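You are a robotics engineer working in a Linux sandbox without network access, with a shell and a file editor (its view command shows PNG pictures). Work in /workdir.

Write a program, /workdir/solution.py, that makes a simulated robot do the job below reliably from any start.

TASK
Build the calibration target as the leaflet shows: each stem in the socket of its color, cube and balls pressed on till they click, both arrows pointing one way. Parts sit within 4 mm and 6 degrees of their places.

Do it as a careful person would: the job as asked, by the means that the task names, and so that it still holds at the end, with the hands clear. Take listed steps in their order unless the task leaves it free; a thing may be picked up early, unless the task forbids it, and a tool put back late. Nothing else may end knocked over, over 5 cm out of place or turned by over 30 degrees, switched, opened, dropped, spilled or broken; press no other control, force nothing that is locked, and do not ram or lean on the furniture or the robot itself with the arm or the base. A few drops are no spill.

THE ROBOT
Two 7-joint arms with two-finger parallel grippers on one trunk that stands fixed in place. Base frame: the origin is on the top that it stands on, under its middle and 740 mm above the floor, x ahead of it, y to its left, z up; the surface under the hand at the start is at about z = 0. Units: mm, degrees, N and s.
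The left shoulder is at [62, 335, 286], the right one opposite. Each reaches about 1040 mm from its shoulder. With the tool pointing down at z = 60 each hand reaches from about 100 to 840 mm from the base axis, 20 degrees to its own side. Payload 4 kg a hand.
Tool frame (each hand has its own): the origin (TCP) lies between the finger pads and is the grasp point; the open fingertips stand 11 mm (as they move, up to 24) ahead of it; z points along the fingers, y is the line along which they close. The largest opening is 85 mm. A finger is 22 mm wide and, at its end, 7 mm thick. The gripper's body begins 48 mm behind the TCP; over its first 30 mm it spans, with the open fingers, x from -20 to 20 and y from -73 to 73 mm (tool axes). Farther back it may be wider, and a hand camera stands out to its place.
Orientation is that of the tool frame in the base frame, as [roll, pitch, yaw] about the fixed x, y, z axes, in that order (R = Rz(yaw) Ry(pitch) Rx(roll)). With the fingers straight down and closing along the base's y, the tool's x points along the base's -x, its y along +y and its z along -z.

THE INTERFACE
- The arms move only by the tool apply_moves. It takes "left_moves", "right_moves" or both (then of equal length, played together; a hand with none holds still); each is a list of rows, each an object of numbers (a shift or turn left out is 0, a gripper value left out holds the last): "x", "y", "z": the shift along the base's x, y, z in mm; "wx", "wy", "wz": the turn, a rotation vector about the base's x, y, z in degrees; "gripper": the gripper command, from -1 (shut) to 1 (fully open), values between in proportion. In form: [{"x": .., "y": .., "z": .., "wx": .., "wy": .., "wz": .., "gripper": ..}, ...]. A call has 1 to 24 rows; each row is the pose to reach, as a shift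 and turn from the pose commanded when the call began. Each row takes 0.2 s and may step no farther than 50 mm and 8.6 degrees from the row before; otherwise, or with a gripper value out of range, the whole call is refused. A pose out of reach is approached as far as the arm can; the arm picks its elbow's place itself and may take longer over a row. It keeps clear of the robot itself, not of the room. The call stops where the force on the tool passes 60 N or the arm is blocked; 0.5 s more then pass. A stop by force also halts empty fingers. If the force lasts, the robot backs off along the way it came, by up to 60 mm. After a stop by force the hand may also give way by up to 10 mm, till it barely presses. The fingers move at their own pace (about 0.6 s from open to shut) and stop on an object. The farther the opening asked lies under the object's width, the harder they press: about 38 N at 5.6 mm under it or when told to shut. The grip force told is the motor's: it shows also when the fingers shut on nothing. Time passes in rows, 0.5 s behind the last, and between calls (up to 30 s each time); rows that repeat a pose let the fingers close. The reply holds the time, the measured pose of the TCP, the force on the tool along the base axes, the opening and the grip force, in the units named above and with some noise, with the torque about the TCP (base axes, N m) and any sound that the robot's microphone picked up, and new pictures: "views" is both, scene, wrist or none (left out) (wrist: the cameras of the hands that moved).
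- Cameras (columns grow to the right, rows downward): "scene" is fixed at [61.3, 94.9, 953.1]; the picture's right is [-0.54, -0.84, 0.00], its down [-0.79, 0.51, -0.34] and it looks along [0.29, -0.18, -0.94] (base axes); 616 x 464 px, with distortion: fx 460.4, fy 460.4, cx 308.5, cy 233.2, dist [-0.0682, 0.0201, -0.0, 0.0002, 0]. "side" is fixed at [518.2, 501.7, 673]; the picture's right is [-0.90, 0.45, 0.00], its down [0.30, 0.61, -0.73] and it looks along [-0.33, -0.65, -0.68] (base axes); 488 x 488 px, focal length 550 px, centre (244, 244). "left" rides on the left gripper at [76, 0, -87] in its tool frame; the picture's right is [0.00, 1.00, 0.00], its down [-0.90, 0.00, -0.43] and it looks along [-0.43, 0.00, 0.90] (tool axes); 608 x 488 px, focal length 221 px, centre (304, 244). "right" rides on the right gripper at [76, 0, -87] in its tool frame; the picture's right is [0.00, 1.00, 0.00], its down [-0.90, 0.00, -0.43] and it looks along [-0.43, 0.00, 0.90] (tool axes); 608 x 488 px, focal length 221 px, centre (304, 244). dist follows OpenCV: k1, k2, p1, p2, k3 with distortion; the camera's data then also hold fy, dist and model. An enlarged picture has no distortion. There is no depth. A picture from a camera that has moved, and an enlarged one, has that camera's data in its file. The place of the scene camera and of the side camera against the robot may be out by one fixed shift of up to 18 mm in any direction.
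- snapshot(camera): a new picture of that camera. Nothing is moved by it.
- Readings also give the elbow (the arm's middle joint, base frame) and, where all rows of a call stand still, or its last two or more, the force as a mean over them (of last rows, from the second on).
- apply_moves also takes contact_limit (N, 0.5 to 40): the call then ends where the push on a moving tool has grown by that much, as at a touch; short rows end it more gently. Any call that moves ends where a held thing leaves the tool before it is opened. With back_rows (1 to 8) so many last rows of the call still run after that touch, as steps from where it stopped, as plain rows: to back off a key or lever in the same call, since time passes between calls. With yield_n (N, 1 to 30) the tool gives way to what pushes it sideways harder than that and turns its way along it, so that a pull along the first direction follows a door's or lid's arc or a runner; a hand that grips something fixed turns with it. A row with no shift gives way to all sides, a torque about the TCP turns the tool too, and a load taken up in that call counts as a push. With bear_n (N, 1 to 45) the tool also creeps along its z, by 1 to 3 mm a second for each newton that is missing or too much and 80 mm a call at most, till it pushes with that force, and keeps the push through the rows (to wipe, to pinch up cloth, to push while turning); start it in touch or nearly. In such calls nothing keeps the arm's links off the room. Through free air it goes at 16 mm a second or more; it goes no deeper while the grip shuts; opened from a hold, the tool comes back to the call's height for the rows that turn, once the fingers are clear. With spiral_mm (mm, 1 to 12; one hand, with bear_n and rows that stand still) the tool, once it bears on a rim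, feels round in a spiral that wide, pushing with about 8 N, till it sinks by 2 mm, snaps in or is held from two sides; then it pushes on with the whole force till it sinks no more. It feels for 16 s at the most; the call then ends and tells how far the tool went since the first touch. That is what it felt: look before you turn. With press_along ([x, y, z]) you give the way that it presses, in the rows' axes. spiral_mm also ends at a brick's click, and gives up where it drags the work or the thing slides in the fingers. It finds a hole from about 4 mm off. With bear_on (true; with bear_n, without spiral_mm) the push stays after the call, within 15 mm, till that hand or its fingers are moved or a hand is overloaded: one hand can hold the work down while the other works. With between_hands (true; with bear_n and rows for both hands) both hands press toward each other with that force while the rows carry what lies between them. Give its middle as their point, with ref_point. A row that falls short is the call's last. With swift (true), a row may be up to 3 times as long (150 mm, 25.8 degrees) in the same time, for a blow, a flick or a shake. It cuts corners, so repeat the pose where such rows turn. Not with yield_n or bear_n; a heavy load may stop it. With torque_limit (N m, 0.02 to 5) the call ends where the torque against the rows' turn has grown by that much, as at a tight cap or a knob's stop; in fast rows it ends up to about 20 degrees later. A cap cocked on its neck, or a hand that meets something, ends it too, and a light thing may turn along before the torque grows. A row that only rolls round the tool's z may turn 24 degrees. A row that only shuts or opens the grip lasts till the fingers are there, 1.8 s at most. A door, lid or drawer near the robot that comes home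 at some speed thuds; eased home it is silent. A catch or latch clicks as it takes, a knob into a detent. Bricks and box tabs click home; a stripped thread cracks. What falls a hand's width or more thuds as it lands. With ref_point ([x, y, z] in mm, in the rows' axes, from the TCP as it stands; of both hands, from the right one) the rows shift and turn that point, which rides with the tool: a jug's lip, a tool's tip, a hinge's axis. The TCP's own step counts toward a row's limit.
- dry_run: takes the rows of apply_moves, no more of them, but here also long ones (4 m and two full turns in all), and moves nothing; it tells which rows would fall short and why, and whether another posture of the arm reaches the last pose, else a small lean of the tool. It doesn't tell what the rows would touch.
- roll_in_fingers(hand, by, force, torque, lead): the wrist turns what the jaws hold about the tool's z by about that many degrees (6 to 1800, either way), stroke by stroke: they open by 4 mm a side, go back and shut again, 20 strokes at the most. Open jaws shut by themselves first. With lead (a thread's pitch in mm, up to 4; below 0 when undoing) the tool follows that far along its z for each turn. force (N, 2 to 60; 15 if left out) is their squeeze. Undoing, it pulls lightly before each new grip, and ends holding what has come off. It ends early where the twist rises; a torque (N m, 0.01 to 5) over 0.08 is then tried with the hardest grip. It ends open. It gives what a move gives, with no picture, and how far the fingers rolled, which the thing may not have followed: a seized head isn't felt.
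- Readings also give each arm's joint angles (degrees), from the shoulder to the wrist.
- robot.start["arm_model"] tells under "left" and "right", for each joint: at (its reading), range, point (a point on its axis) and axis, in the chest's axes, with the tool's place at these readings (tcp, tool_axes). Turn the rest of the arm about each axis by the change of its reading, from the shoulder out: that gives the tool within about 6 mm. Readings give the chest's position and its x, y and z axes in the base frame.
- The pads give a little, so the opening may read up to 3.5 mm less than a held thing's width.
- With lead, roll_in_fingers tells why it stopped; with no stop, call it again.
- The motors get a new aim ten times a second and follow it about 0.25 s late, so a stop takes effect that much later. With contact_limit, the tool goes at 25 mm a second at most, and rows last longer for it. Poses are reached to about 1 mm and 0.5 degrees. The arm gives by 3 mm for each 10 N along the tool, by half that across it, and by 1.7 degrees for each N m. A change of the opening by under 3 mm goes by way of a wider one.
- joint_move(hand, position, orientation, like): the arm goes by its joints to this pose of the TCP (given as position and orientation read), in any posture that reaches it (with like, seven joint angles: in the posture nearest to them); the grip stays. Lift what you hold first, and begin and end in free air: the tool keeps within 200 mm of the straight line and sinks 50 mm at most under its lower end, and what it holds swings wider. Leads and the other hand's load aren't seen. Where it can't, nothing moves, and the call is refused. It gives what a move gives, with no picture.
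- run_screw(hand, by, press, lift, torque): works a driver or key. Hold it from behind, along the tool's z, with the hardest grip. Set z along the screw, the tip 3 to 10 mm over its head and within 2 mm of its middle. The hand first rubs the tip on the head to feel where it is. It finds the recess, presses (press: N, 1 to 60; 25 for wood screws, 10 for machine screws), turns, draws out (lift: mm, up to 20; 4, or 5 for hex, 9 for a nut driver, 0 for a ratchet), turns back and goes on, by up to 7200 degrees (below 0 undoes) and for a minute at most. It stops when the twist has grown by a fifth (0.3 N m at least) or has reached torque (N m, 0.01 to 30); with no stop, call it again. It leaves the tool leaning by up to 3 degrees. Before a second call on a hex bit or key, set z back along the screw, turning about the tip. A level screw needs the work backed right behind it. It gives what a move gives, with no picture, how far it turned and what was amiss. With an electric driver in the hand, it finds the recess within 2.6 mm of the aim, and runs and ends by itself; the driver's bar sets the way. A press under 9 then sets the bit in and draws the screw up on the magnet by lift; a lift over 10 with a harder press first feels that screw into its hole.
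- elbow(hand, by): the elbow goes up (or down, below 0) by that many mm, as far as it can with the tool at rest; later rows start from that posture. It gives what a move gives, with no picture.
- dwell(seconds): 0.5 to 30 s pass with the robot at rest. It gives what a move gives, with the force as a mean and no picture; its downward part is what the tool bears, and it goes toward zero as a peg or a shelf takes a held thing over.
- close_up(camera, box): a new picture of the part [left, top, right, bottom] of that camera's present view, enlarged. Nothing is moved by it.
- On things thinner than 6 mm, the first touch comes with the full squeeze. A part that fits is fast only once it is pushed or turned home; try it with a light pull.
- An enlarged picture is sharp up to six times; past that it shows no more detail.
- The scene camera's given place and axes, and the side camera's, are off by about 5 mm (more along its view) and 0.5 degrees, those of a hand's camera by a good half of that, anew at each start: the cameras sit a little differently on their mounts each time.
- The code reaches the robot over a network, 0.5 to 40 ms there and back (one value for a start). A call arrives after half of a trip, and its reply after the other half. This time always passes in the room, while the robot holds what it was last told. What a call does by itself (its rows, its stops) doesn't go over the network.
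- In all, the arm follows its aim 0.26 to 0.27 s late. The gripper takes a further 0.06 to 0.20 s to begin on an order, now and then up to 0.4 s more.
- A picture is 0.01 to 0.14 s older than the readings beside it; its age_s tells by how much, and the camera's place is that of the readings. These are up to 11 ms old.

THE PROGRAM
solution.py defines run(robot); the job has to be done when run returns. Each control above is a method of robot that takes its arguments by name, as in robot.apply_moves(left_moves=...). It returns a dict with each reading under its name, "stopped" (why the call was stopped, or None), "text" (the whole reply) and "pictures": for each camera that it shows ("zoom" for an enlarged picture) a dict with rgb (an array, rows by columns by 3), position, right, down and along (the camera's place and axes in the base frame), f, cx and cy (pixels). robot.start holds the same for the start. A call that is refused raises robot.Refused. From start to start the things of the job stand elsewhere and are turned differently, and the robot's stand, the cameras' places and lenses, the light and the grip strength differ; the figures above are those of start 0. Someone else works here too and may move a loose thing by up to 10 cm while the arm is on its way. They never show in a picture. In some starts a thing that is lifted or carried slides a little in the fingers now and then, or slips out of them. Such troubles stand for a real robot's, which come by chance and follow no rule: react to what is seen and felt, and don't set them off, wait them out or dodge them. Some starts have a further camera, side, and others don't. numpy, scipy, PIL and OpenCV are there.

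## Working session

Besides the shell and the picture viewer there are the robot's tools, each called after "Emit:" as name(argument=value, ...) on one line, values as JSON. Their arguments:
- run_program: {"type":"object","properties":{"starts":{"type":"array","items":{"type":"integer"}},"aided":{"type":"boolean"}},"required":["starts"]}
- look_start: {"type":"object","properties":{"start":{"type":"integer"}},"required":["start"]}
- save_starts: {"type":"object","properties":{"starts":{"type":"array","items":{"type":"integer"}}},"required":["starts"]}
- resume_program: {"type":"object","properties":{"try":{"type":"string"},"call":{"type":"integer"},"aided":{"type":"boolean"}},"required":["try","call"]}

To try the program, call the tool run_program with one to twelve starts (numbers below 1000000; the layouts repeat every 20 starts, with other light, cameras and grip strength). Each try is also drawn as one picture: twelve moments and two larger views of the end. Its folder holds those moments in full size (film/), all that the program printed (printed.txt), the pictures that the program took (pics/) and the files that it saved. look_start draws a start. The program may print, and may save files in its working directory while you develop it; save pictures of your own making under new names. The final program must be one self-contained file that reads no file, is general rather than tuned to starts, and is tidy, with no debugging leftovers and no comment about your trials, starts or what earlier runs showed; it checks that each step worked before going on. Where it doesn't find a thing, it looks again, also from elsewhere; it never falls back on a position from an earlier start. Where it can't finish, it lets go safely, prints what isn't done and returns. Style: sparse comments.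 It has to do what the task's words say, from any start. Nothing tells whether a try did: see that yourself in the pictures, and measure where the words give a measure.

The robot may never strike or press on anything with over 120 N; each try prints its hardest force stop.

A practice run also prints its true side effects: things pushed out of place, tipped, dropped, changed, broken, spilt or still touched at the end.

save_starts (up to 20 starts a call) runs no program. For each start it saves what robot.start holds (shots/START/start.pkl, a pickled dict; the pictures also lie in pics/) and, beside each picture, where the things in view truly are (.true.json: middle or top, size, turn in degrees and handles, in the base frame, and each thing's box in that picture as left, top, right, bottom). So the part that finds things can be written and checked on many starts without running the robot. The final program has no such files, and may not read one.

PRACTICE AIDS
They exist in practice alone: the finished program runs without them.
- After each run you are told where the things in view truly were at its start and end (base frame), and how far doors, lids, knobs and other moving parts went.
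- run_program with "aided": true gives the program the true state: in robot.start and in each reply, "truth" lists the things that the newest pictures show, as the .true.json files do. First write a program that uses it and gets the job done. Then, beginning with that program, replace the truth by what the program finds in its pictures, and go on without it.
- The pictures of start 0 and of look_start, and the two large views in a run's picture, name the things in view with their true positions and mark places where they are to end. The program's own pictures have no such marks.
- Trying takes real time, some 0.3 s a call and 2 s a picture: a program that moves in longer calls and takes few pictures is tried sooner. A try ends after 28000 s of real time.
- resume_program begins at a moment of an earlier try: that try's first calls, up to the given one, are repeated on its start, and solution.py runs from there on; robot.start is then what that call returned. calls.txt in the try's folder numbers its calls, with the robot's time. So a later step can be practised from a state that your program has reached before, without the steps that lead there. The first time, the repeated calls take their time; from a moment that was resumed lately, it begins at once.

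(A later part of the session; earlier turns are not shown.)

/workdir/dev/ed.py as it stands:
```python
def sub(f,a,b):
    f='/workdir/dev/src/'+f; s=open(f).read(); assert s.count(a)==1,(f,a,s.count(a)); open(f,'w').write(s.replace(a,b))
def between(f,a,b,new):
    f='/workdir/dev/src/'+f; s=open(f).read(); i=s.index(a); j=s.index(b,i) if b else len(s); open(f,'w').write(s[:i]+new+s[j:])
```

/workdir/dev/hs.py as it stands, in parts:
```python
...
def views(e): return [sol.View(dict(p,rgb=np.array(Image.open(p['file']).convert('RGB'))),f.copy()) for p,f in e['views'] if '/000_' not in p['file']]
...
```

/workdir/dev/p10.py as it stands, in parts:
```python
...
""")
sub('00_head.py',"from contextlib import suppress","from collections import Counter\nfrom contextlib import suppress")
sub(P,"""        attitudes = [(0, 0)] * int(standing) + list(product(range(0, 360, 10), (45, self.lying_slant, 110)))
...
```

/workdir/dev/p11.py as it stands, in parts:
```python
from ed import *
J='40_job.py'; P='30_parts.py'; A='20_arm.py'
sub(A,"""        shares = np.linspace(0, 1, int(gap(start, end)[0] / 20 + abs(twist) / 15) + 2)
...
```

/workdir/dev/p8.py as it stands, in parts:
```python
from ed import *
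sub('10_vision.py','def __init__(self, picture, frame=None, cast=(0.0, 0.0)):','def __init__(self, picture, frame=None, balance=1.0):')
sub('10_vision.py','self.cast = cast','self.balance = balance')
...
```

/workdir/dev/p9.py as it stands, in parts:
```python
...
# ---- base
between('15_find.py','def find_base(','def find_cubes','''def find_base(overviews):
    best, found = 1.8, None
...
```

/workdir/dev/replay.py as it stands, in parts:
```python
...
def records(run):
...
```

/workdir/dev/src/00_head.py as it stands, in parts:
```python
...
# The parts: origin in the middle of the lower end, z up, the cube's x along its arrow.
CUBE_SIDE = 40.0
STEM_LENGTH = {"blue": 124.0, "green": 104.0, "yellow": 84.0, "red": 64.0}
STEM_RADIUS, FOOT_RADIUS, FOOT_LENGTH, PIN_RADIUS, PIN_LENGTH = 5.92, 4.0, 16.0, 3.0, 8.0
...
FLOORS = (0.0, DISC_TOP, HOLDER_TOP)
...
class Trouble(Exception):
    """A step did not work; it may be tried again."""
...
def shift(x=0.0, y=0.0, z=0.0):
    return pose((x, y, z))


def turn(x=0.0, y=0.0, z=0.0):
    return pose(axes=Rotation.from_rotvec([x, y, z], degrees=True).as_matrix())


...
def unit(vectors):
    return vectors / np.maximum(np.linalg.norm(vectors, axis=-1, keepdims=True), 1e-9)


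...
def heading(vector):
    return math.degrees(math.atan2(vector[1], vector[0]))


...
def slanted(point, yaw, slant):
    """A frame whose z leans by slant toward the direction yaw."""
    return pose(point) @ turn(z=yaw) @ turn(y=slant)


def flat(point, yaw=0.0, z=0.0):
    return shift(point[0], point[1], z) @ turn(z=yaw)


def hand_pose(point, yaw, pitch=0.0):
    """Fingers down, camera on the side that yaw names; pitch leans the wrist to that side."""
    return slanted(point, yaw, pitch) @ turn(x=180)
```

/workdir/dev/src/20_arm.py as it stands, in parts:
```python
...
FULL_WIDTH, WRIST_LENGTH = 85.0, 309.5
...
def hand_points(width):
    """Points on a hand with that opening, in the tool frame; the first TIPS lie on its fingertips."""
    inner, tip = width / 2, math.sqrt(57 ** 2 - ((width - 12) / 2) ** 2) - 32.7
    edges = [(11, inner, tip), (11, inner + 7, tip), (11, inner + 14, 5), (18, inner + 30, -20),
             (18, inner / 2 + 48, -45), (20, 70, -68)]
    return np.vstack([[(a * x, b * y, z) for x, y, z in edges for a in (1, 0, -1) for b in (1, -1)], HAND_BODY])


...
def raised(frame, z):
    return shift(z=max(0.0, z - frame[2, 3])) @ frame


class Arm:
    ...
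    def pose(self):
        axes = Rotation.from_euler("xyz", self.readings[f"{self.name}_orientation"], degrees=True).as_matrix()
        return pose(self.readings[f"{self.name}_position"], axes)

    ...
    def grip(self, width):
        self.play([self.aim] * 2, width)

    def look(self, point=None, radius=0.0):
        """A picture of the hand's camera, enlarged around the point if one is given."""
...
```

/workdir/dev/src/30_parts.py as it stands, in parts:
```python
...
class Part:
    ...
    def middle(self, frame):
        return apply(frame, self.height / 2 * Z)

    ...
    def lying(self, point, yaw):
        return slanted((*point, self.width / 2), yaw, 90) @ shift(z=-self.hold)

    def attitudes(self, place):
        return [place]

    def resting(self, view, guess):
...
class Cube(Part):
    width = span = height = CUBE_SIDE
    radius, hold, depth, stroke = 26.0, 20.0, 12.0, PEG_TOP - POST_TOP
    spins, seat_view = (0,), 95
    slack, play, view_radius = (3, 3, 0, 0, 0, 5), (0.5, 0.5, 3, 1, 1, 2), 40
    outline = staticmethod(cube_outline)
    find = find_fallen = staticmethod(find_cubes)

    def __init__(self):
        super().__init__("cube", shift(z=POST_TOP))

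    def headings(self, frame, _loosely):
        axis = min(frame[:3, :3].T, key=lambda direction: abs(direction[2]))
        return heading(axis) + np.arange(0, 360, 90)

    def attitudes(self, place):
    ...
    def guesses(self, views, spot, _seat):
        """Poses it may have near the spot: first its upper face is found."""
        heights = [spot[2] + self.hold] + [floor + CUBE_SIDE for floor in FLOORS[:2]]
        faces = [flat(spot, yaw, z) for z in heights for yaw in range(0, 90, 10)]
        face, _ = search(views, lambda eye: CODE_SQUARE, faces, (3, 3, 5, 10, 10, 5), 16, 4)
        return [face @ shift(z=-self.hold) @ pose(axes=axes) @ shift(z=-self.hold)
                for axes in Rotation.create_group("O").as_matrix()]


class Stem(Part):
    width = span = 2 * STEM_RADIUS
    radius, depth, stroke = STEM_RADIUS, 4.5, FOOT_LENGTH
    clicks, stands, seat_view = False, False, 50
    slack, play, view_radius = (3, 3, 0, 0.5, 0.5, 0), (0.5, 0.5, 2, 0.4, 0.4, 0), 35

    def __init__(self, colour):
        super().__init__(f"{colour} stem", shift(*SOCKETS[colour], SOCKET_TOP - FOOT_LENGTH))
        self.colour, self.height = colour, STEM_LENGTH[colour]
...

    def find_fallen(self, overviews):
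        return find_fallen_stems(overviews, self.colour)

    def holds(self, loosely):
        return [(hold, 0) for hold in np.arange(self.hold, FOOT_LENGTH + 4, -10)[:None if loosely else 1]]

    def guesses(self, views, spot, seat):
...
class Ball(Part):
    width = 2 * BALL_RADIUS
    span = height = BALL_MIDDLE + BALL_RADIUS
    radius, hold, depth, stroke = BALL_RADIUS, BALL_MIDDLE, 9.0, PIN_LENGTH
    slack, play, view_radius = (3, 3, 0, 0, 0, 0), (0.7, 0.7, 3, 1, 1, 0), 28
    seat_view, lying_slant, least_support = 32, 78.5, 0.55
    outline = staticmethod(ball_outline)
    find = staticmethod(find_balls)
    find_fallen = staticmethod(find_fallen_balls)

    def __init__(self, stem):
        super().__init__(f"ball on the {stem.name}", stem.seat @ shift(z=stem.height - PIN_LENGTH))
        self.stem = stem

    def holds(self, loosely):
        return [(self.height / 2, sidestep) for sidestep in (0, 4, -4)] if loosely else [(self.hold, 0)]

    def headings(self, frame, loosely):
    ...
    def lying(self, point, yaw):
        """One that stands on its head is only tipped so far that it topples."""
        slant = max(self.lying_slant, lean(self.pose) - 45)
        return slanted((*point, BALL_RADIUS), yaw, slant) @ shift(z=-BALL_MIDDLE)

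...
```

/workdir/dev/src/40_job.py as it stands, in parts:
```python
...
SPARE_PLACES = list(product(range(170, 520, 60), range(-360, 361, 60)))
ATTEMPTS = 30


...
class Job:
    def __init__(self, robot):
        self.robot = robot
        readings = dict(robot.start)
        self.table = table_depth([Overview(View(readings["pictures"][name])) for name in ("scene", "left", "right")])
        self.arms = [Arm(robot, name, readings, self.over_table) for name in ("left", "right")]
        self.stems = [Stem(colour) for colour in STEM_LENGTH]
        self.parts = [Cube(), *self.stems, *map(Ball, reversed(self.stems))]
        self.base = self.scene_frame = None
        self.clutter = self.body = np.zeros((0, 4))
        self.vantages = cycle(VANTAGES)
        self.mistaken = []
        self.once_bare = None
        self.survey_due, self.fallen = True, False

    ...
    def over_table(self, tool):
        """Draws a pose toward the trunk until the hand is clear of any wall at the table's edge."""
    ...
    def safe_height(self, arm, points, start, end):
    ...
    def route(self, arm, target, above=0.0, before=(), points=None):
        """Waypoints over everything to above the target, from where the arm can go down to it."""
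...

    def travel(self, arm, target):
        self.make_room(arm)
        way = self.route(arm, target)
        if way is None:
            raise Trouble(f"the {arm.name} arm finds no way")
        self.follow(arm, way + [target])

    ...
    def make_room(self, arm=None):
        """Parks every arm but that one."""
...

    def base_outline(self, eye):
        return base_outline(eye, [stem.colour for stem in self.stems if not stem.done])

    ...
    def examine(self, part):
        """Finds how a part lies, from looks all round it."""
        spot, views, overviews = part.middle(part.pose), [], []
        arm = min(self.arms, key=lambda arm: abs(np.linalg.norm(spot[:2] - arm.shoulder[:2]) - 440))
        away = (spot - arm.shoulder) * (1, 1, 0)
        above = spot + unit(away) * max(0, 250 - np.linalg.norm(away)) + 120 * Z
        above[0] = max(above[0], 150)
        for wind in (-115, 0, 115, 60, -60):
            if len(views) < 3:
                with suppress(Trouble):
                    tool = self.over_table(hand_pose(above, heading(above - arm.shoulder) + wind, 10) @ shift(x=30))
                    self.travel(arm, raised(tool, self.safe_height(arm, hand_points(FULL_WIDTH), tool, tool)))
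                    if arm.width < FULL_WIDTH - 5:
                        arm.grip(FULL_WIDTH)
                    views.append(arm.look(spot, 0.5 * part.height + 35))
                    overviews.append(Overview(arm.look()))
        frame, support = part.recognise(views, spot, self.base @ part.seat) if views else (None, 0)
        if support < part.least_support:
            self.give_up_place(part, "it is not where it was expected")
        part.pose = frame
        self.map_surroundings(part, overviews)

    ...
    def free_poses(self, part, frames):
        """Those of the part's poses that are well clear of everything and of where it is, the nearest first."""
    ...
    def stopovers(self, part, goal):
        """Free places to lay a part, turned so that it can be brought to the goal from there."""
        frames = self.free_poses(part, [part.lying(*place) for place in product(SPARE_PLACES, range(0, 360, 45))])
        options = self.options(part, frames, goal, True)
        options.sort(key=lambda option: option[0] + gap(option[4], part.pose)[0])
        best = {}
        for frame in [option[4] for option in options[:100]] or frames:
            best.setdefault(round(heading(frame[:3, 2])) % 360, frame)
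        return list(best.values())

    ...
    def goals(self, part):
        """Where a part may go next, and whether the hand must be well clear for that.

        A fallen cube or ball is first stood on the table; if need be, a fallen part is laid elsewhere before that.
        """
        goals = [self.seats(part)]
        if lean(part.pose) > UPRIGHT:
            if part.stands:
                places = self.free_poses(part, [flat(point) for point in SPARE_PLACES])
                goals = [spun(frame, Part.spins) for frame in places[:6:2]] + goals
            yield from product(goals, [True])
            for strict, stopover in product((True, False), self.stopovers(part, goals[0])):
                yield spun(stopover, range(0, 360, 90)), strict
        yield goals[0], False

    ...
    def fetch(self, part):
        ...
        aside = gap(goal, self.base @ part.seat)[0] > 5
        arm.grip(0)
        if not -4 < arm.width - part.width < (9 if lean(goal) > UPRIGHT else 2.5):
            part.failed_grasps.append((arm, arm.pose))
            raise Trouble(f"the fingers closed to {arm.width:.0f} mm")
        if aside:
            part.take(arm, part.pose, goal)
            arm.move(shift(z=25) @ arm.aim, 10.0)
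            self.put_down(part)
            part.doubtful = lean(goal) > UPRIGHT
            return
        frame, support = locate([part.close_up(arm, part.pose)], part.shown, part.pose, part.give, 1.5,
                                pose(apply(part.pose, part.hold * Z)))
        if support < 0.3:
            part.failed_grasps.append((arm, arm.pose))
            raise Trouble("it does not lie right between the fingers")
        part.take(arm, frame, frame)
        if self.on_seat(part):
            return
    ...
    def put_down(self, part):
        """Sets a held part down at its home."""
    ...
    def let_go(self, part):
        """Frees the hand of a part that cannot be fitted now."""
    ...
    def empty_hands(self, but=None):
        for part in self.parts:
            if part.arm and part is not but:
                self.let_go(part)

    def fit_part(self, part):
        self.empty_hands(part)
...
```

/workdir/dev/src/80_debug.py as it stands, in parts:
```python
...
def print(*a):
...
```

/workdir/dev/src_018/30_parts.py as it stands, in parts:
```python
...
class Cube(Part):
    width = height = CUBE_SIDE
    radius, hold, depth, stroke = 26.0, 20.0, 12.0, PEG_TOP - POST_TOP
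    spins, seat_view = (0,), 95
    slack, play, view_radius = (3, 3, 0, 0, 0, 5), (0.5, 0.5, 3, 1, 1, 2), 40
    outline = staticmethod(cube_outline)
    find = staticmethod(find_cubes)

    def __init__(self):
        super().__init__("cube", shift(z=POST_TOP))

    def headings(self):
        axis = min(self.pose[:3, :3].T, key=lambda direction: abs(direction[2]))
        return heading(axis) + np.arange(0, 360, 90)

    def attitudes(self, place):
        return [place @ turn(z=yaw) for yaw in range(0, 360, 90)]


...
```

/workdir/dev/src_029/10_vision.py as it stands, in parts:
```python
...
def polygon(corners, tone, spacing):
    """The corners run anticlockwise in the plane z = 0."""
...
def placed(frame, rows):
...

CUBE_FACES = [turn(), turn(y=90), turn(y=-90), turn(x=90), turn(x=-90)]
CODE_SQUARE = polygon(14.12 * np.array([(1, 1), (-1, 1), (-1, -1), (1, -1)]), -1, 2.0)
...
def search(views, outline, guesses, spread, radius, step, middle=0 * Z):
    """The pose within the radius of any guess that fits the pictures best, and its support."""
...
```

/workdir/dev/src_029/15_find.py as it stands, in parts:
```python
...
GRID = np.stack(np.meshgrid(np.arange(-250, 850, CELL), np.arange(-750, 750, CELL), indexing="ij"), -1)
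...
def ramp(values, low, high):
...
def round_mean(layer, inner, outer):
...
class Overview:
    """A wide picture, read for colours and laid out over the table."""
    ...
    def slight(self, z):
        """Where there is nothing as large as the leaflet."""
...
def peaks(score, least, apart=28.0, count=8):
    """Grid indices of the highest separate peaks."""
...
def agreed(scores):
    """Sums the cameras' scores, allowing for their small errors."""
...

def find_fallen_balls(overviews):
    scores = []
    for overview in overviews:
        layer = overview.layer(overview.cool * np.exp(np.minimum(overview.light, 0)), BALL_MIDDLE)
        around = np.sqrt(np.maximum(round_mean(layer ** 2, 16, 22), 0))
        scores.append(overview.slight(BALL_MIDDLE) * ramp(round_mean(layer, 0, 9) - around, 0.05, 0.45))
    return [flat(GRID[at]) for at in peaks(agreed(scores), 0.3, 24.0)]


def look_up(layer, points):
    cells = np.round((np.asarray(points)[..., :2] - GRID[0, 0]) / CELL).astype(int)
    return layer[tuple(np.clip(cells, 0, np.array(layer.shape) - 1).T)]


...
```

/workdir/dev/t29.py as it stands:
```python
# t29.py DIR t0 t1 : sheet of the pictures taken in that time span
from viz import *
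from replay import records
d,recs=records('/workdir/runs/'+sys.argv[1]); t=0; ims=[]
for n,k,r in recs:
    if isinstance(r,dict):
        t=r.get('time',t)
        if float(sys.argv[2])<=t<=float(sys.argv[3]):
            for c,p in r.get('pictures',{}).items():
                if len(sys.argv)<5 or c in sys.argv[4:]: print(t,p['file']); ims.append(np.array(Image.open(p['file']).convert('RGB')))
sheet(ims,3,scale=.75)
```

```bash
cd /workdir/dev; python3 t31.py 034_start53 990 995 | cut -c1-50,400-900 | head -12; python3 - <<'EOF'
from replay import records
d,recs=records('/workdir/runs/034_start53'); t=0;n=0
for nme,k,r in recs:
    if isinstance(r,dict): t=r.get('time',t)
    if 990<t<995 and nme=='dry_run' and n<3: n+=1; print(len(list(k.values())[0]), r['text'][:500])
d,recs=records('/workdir/runs/034_start52'); t=0;n=0
for nme,k,r in recs:
    if isinstance(r,dict): t=r.get('time',t)
    if 604<t<610 and nme=='dry_run' and n<8: n+=1; print(list(k),len(list(k.values())[0]), r['text'][:260])
EOF
python3 t29.py 034_start54 364 384 zoom; cp m.png m1.png; python3 t29.py 034_start56 100 137 left right scene
```

```text
900 990.6 MOVE left 2 [ 1. -0. -0.  0.  0.  0.] ->
901 991.5 MOVE left 2 [ 1.  0. -0.  0.  0.  0.] ->
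902 992.4 MOVE left 2 [-0. -0.  0.  0.  0.  0.] ->
903 993.8 MOVE left 2 [0. 0. 0. 0. 0. 0.] -> [ 138
['left_moves'] 20 left hand would fall short: row 15, 16, 17, 18, 19, 20 (row 15: the arm would meet the other arm; short by 17.0 mm and 2.0 degrees; no clear posture reaches the last pose from here; it does with the tool turned by [-28.0, -8.0, 6.0] degrees about the base axes
['left_moves'] 20 left hand would fall short: row 16, 17, 18, 19, 20 (row 16: the arm would meet the other arm; short by 30.0 mm and 2.0 degrees; no clear posture reaches the last pose from here; it does with the tool turned by [-28.0, -8.0, 6.0] degrees about the base axes)
['left_moves'] 21 left hand would fall short: row 16, 17, 18, 19, 20, 21 (row 16: the arm would meet the other arm; short by 18.0 mm and 4.0 degrees; no clear posture reaches the last pose from here; it does with the tool turned by [-14.0, -3.0, 4.0] degrees about the base axes
['left_moves'] 17 left hand would fall short: row 14, 15, 16, 17 (row 14: the arm would meet the other arm; short by 13.0 mm and 0.0 degrees; no clear posture reaches the last pose from here; it does with the tool turned by [-14.0, -3.0, 4.0] degrees about the base axes)
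['left_moves'] 16 left hand would fall short: row 13, 14, 15, 16 (row 13: the arm would meet the other arm; short by 9.0 mm and 2.0 degrees; no clear posture reaches the last pose from here; it does with the tool turned by [-14.0, -3.0, 4.0] degrees about the base axes)
['left_moves'] 17 left hand would fall short: row 15, 16, 17 (row 15: the arm would meet the other arm; short by 25.0 mm and 0.0 degrees; no clear posture reaches the last pose from here; it does with the tool turned by [-14.0, -3.0, 4.0] degrees about the base axes)
['left_moves'] 21 left hand would fall short: row 16, 17, 18, 19, 20, 21 (row 16: the arm would meet the other arm; short by 19.0 mm and 4.0 degrees; no clear posture reaches the last pose from here)
['left_moves'] 17 left hand would fall short: row 14, 15, 16, 17 (row 14: the arm would meet the other arm; short by 77.0 mm and 0.0 degrees; no clear posture reaches the last pose from here)
371.1 /workdir/runs/034_start54/pics/279_zoom.png
377.9 /workdir/runs/034_start54/pics/286_zoom.png
101.4 /workdir/runs/034_start56/pics/086_scene.png
104.6 /workdir/runs/034_start56/pics/089_left.png
111.2 /workdir/runs/034_start56/pics/095_right.png
122.4 /workdir/runs/034_start56/pics/101_scene.png
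126.8 /workdir/runs/034_start56/pics/104_left.png
135.6 /workdir/runs/034_start56/pics/110_right.png
```

View /workdir/dev/m1.png

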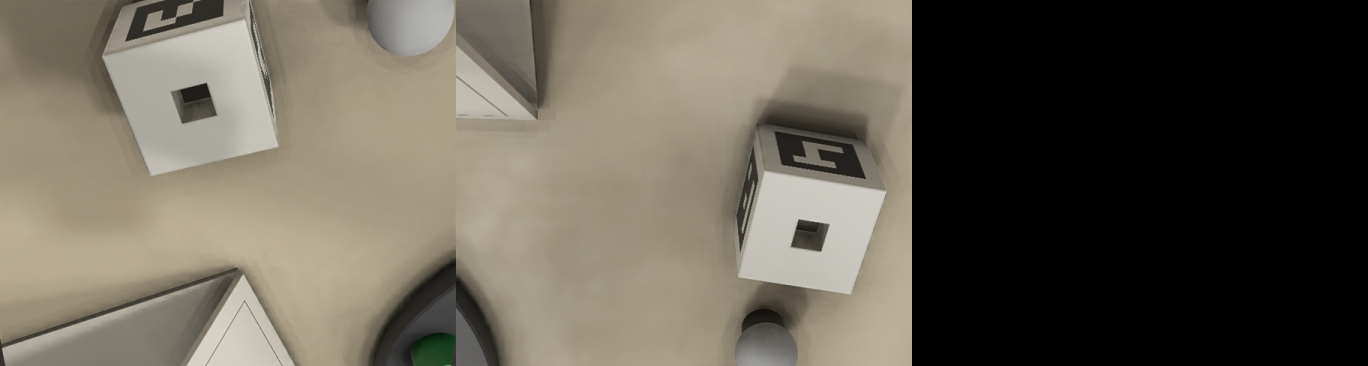

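View /workdir/dev/m.png

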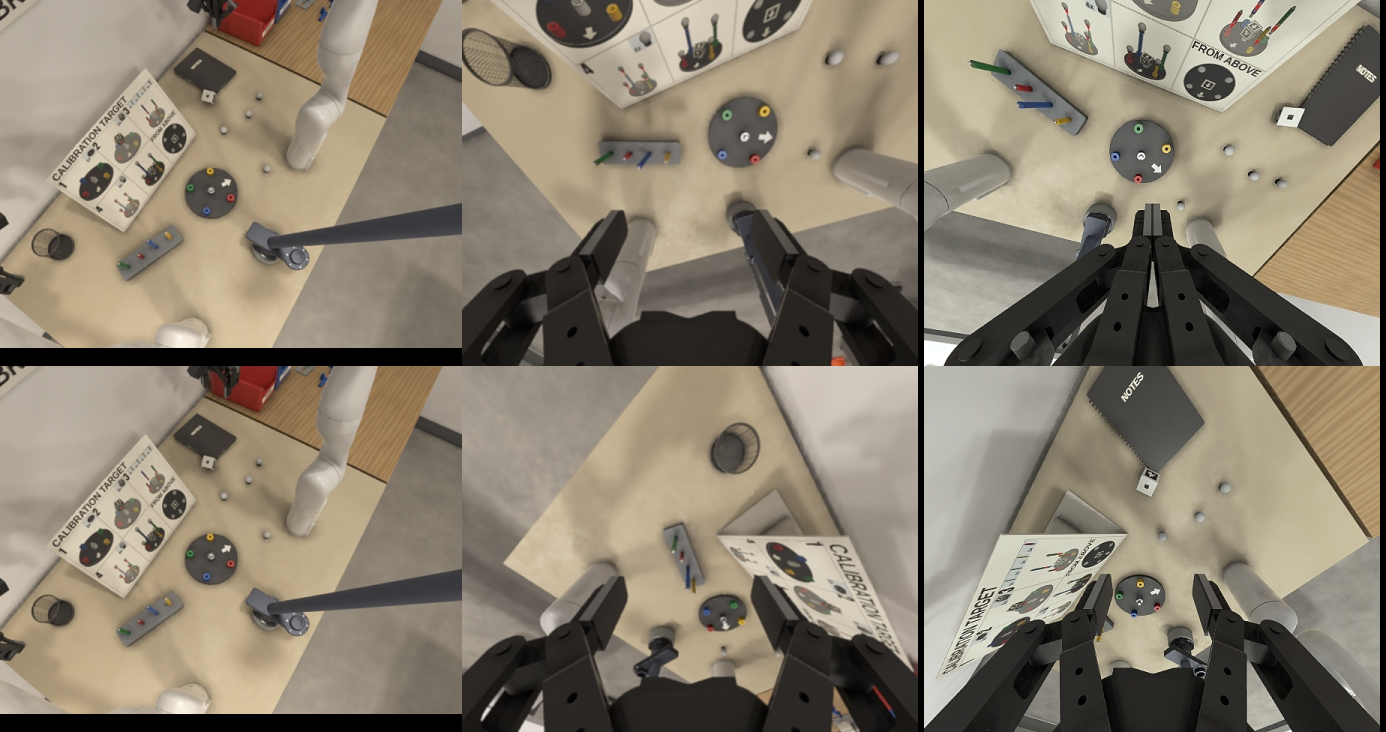

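```bash
cd /workdir/dev; cat > p12.py <<'EOF'
from ed import *
J='40_job.py'; P='30_parts.py'; A='20_arm.py'; V='10_vision.py'; F='15_find.py'
between(V,"CUBE_FACES = ","def base_outline",'''def square(side, tone):
    return polygon(side / 2 * np.array([(1, 1), (-1, 1), (-1, -1), (1, -1)]), tone, 2.0)


CODE_SQUARE = square(28.24, -1)
CUBE_ARROW = polygon([(12, 0), (-1, 10.3), (-1, 3.6), (-11, 3.6), (-11, -3.6), (-1, -3.6), (-1, -10.3)], 1, 2.0)
CUBE_BOTTOM = np.vstack([square(CUBE_SIDE, 1), square(CUBE_BORE, -1)])
CUBE_FACES = [(turn(), np.vstack([CODE_SQUARE, CUBE_ARROW])), (turn(x=180), CUBE_BOTTOM),
              *((turn(z=yaw) @ turn(y=90), CODE_SQUARE) for yaw in range(0, 360, 90))]


def cube_outline(eye):
    rows = [np.zeros((0, 10))]
    for face, pattern in CUBE_FACES:
        frame = shift(z=CUBE_SIDE / 2) @ face @ shift(z=CUBE_SIDE / 2 + 0.3)
        if unit(eye - frame[:3, 3]) @ frame[:3, 2] > 0.25:
            rows.append(placed(frame, pattern))
    return np.vstack(rows)


''')
sub('00_head.py',"CUBE_SIDE = 40.0\n","CUBE_SIDE, CUBE_BORE = 40.0, 10.4\n")
between(F,"def find_fallen_balls","def look_up",'''def find_pale_things(overviews, z, radius):
    scores = []
    for overview in overviews:
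        layer = overview.layer(overview.cool * np.exp(np.minimum(overview.light, 0)), z)
        around = np.sqrt(np.maximum(round_mean(layer ** 2, 1.28 * radius, 1.76 * radius), 0))
        scores.append(overview.slight(z) * ramp(round_mean(layer, 0, 0.72 * radius) - around, 0.05, 0.45))
    return [flat(GRID[at]) for at in peaks(agreed(scores), 0.3, 1.9 * radius)]


''')
sub(P,"    find = find_fallen = staticmethod(find_cubes)\n","    find = staticmethod(find_cubes)\n")
sub(P,"    find_fallen = staticmethod(find_fallen_balls)\n","")
sub(P,"""    def attitudes(self, place):
        return [place]
""","""    def find_fallen(self, overviews):
        return find_pale_things(overviews, self.hold, self.radius)

    def attitudes(self, place):
        return [place]
""")
between(P,"        heights = [spot[2] + self.hold] + [floor + CUBE_SIDE","class Stem(Part)",'''        heights = [spot[2] + self.hold] + [floor + CUBE_SIDE for floor in FLOORS[:2]]
        level = [flat(spot, yaw, z) for z in heights for yaw in range(0, 90, 10)]
        leaning = [slanted((*spot[:2], CUBE_SIDE + 5), yaw, 25) for yaw in range(0, 360, 10)]
        faces = [search(views, lambda eye: pattern, guesses, (3, 3, 5, 10, 10, 5), 20, 4)[0]
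                 for pattern, guesses in product((CODE_SQUARE, CUBE_BOTTOM), (level, leaning))]
        return [face @ shift(z=-self.hold) @ pose(axes=axes) @ shift(z=-self.hold)
                for face, axes in product(faces, Rotation.create_group("O").as_matrix())]


''')
between(J,"        spot, views, overviews = part.middle(part.pose), [], []","        frame, support = part.recognise",'''        spot, views, overviews = part.middle(part.pose), [], []
        arms = sorted(self.arms, key=lambda arm: np.linalg.norm(spot - arm.shoulder))
        for arm, wind in product(arms, (-115, 0, 115, 60, -60)):
            away = (spot - arm.shoulder) * (1, 1, 0)
            above = spot + unit(away) * max(0, ELBOW_ROOM - np.linalg.norm(away)) + 120 * Z
            above[0] = max(above[0], 150)
            tool = self.over_table(hand_pose(above, heading(above - arm.shoulder) + wind, 10) @ shift(x=30))
            with suppress(Trouble):
                self.travel(arm, raised(tool, self.safe_height(arm, hand_points(FULL_WIDTH), tool, tool)))
                if arm.width < FULL_WIDTH - 5:
                    arm.grip(FULL_WIDTH)
                views.append(arm.look(spot, 0.5 * part.height + 35))
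                overviews.append(Overview(arm.look()))
            if len(views) == 3:
                break
''')
sub(J,"ATTEMPTS = 30\n","ELBOW_ROOM = 250.0\nATTEMPTS = 30\n")
sub(J,"""        self.base = self.scene_frame = None
""","""        self.spare_places = [point for point in SPARE_PLACES
                             if all(math.dist(point, arm.shoulder[:2]) > ELBOW_ROOM for arm in self.arms)]
        self.base = self.scene_frame = None
""")
sub(J,"""        frames = self.free_poses(part, [part.lying(*place) for place in product(SPARE_PLACES, range(0, 360, 45))])
""","""        frames = [part.lying(point, yaw) for point in self.spare_places for yaw in range(0, 360, 45)]
        frames = self.free_poses(part, frames)
""")
sub(J,"[flat(point) for point in SPARE_PLACES]","[flat(point) for point in self.spare_places]")
sub(J,"""        self.put_down(part)
        raise Trouble(why)
""","""        self.let_go(part)
        raise Trouble(why)
""")
sub(J,"""    def travel(self, arm, target):
        self.make_room(arm)
        way = self.route(arm, target)
""","""    def travel(self, arm, target):
        self.make_room(arm)
        way = self.route(arm, target)
""")
EOF
python3 p12.py; ./build.sh; (python3 harvest.py 034_start54 400 & python3 harvest.py 034_start56 190; wait); cat t23.py
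```

```text
034_start56 8 193.3
034_start54 17 401.8
# finders on first-survey sets and on shots: lists only misses / wrong firsts
from hs import *
from tr import *
import sys,sol
def judge(O,T,label):
    out=[]
    B=find_base(O)
    tb=[t for t in T if t['name'].endswith('base') or t['name']=='base']
    if B is None: return print(label,'NO BASE')
    for o in O: o.discount(B,np.array([(*apply(B,(*at,0))[:2],SOCKET_RADIUS,SOCKET_TOP) for at in SOCKETS.values()]))
    tab=table_depth(O)
    def rep(C,name,k=1):
        ts=[t for t in T if t['name']==name]
        C=[c for c in C if look_up(tab,c[:3,3])>60]
        ok=[min([np.hypot(*(c[:2,3]-t['centre'][:2])) for t in ts]+[999])<26 for c in C]
        if not all(ok[:len(ts)]) or len(ok)<len(ts): out.append(f'{name}({len(ts)}):'+''.join('+-'[not x] for x in ok))
    rep(find_cubes(O),'code cube')
    for c in SOCKETS: rep(find_stems(O,c),c+' stem')
    rep(find_balls(O),'marker ball')
    if out: print(label,*out,flush=True)
if sys.argv[1]=='first':
    F=pickle.load(open('sets/first.dat','rb'))
    for n,(pics,T) in sorted(F.items()):
        judge([Overview(View(dict(p,rgb=np.array(Image.open(p['file']).convert('RGB'))))) for p in pics],T,n)
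else:
    for n in range(int(sys.argv[1]),int(sys.argv[2])):
        s=start(n); judge([Overview(View(s['pictures'][c])) for c in ('scene','left','right')],truth(n),n)
```

```bash
cd /workdir; wc -l dev/src/*; ls dev
```

```text
  110 dev/src/00_head.py
  311 dev/src/10_vision.py
  212 dev/src/15_find.py
  211 dev/src/20_arm.py
  241 dev/src/30_parts.py
  720 dev/src/40_job.py
   61 dev/src/80_debug.py
   32 dev/src/85_drop.py.txt
   24 dev/src/90_record.py
 1922 total
build.sh
dl.sh
e1.py
e2.py
e3.py
e4.py
e5.py
e6.py
e7.py
ed.py
first.py
geo1.py
geo2.py
geo3.py
geo4.py
harvest.py
hs.py
kin.py
log.txt
m.png
m1.png
mkresume.py
mont.py
old_20_arm.py
p1.py
p10.py
p11.py
p12.py
p2.py
p3.py
p4.py
p5.py
p6.py
p7.py
p8.py
p9.py
replay.py
scenes0.png
scenes12.png
scenes18.png
scenes6.png
sets
sol.py
src
src_011
src_017
src_018
src_019
src_020
src_028
src_029
sumry.sh
t1.py
t10.py
t11.py
t12.py
t13.py
t14.py
t15.py
t16.py
t17.py
t18.py
t19.py
t2.py
t20.py
t21.py
t22.py
t23.py
t24.py
t25.py
t26.py
t27.py
t28.py
t29.py
t3.py
t30.py
t31.py
t4.py
t5.py
t6.py
t7.py
t8.py
t9.py
tr.py
viz.py
xl2.py
xlib.py
```

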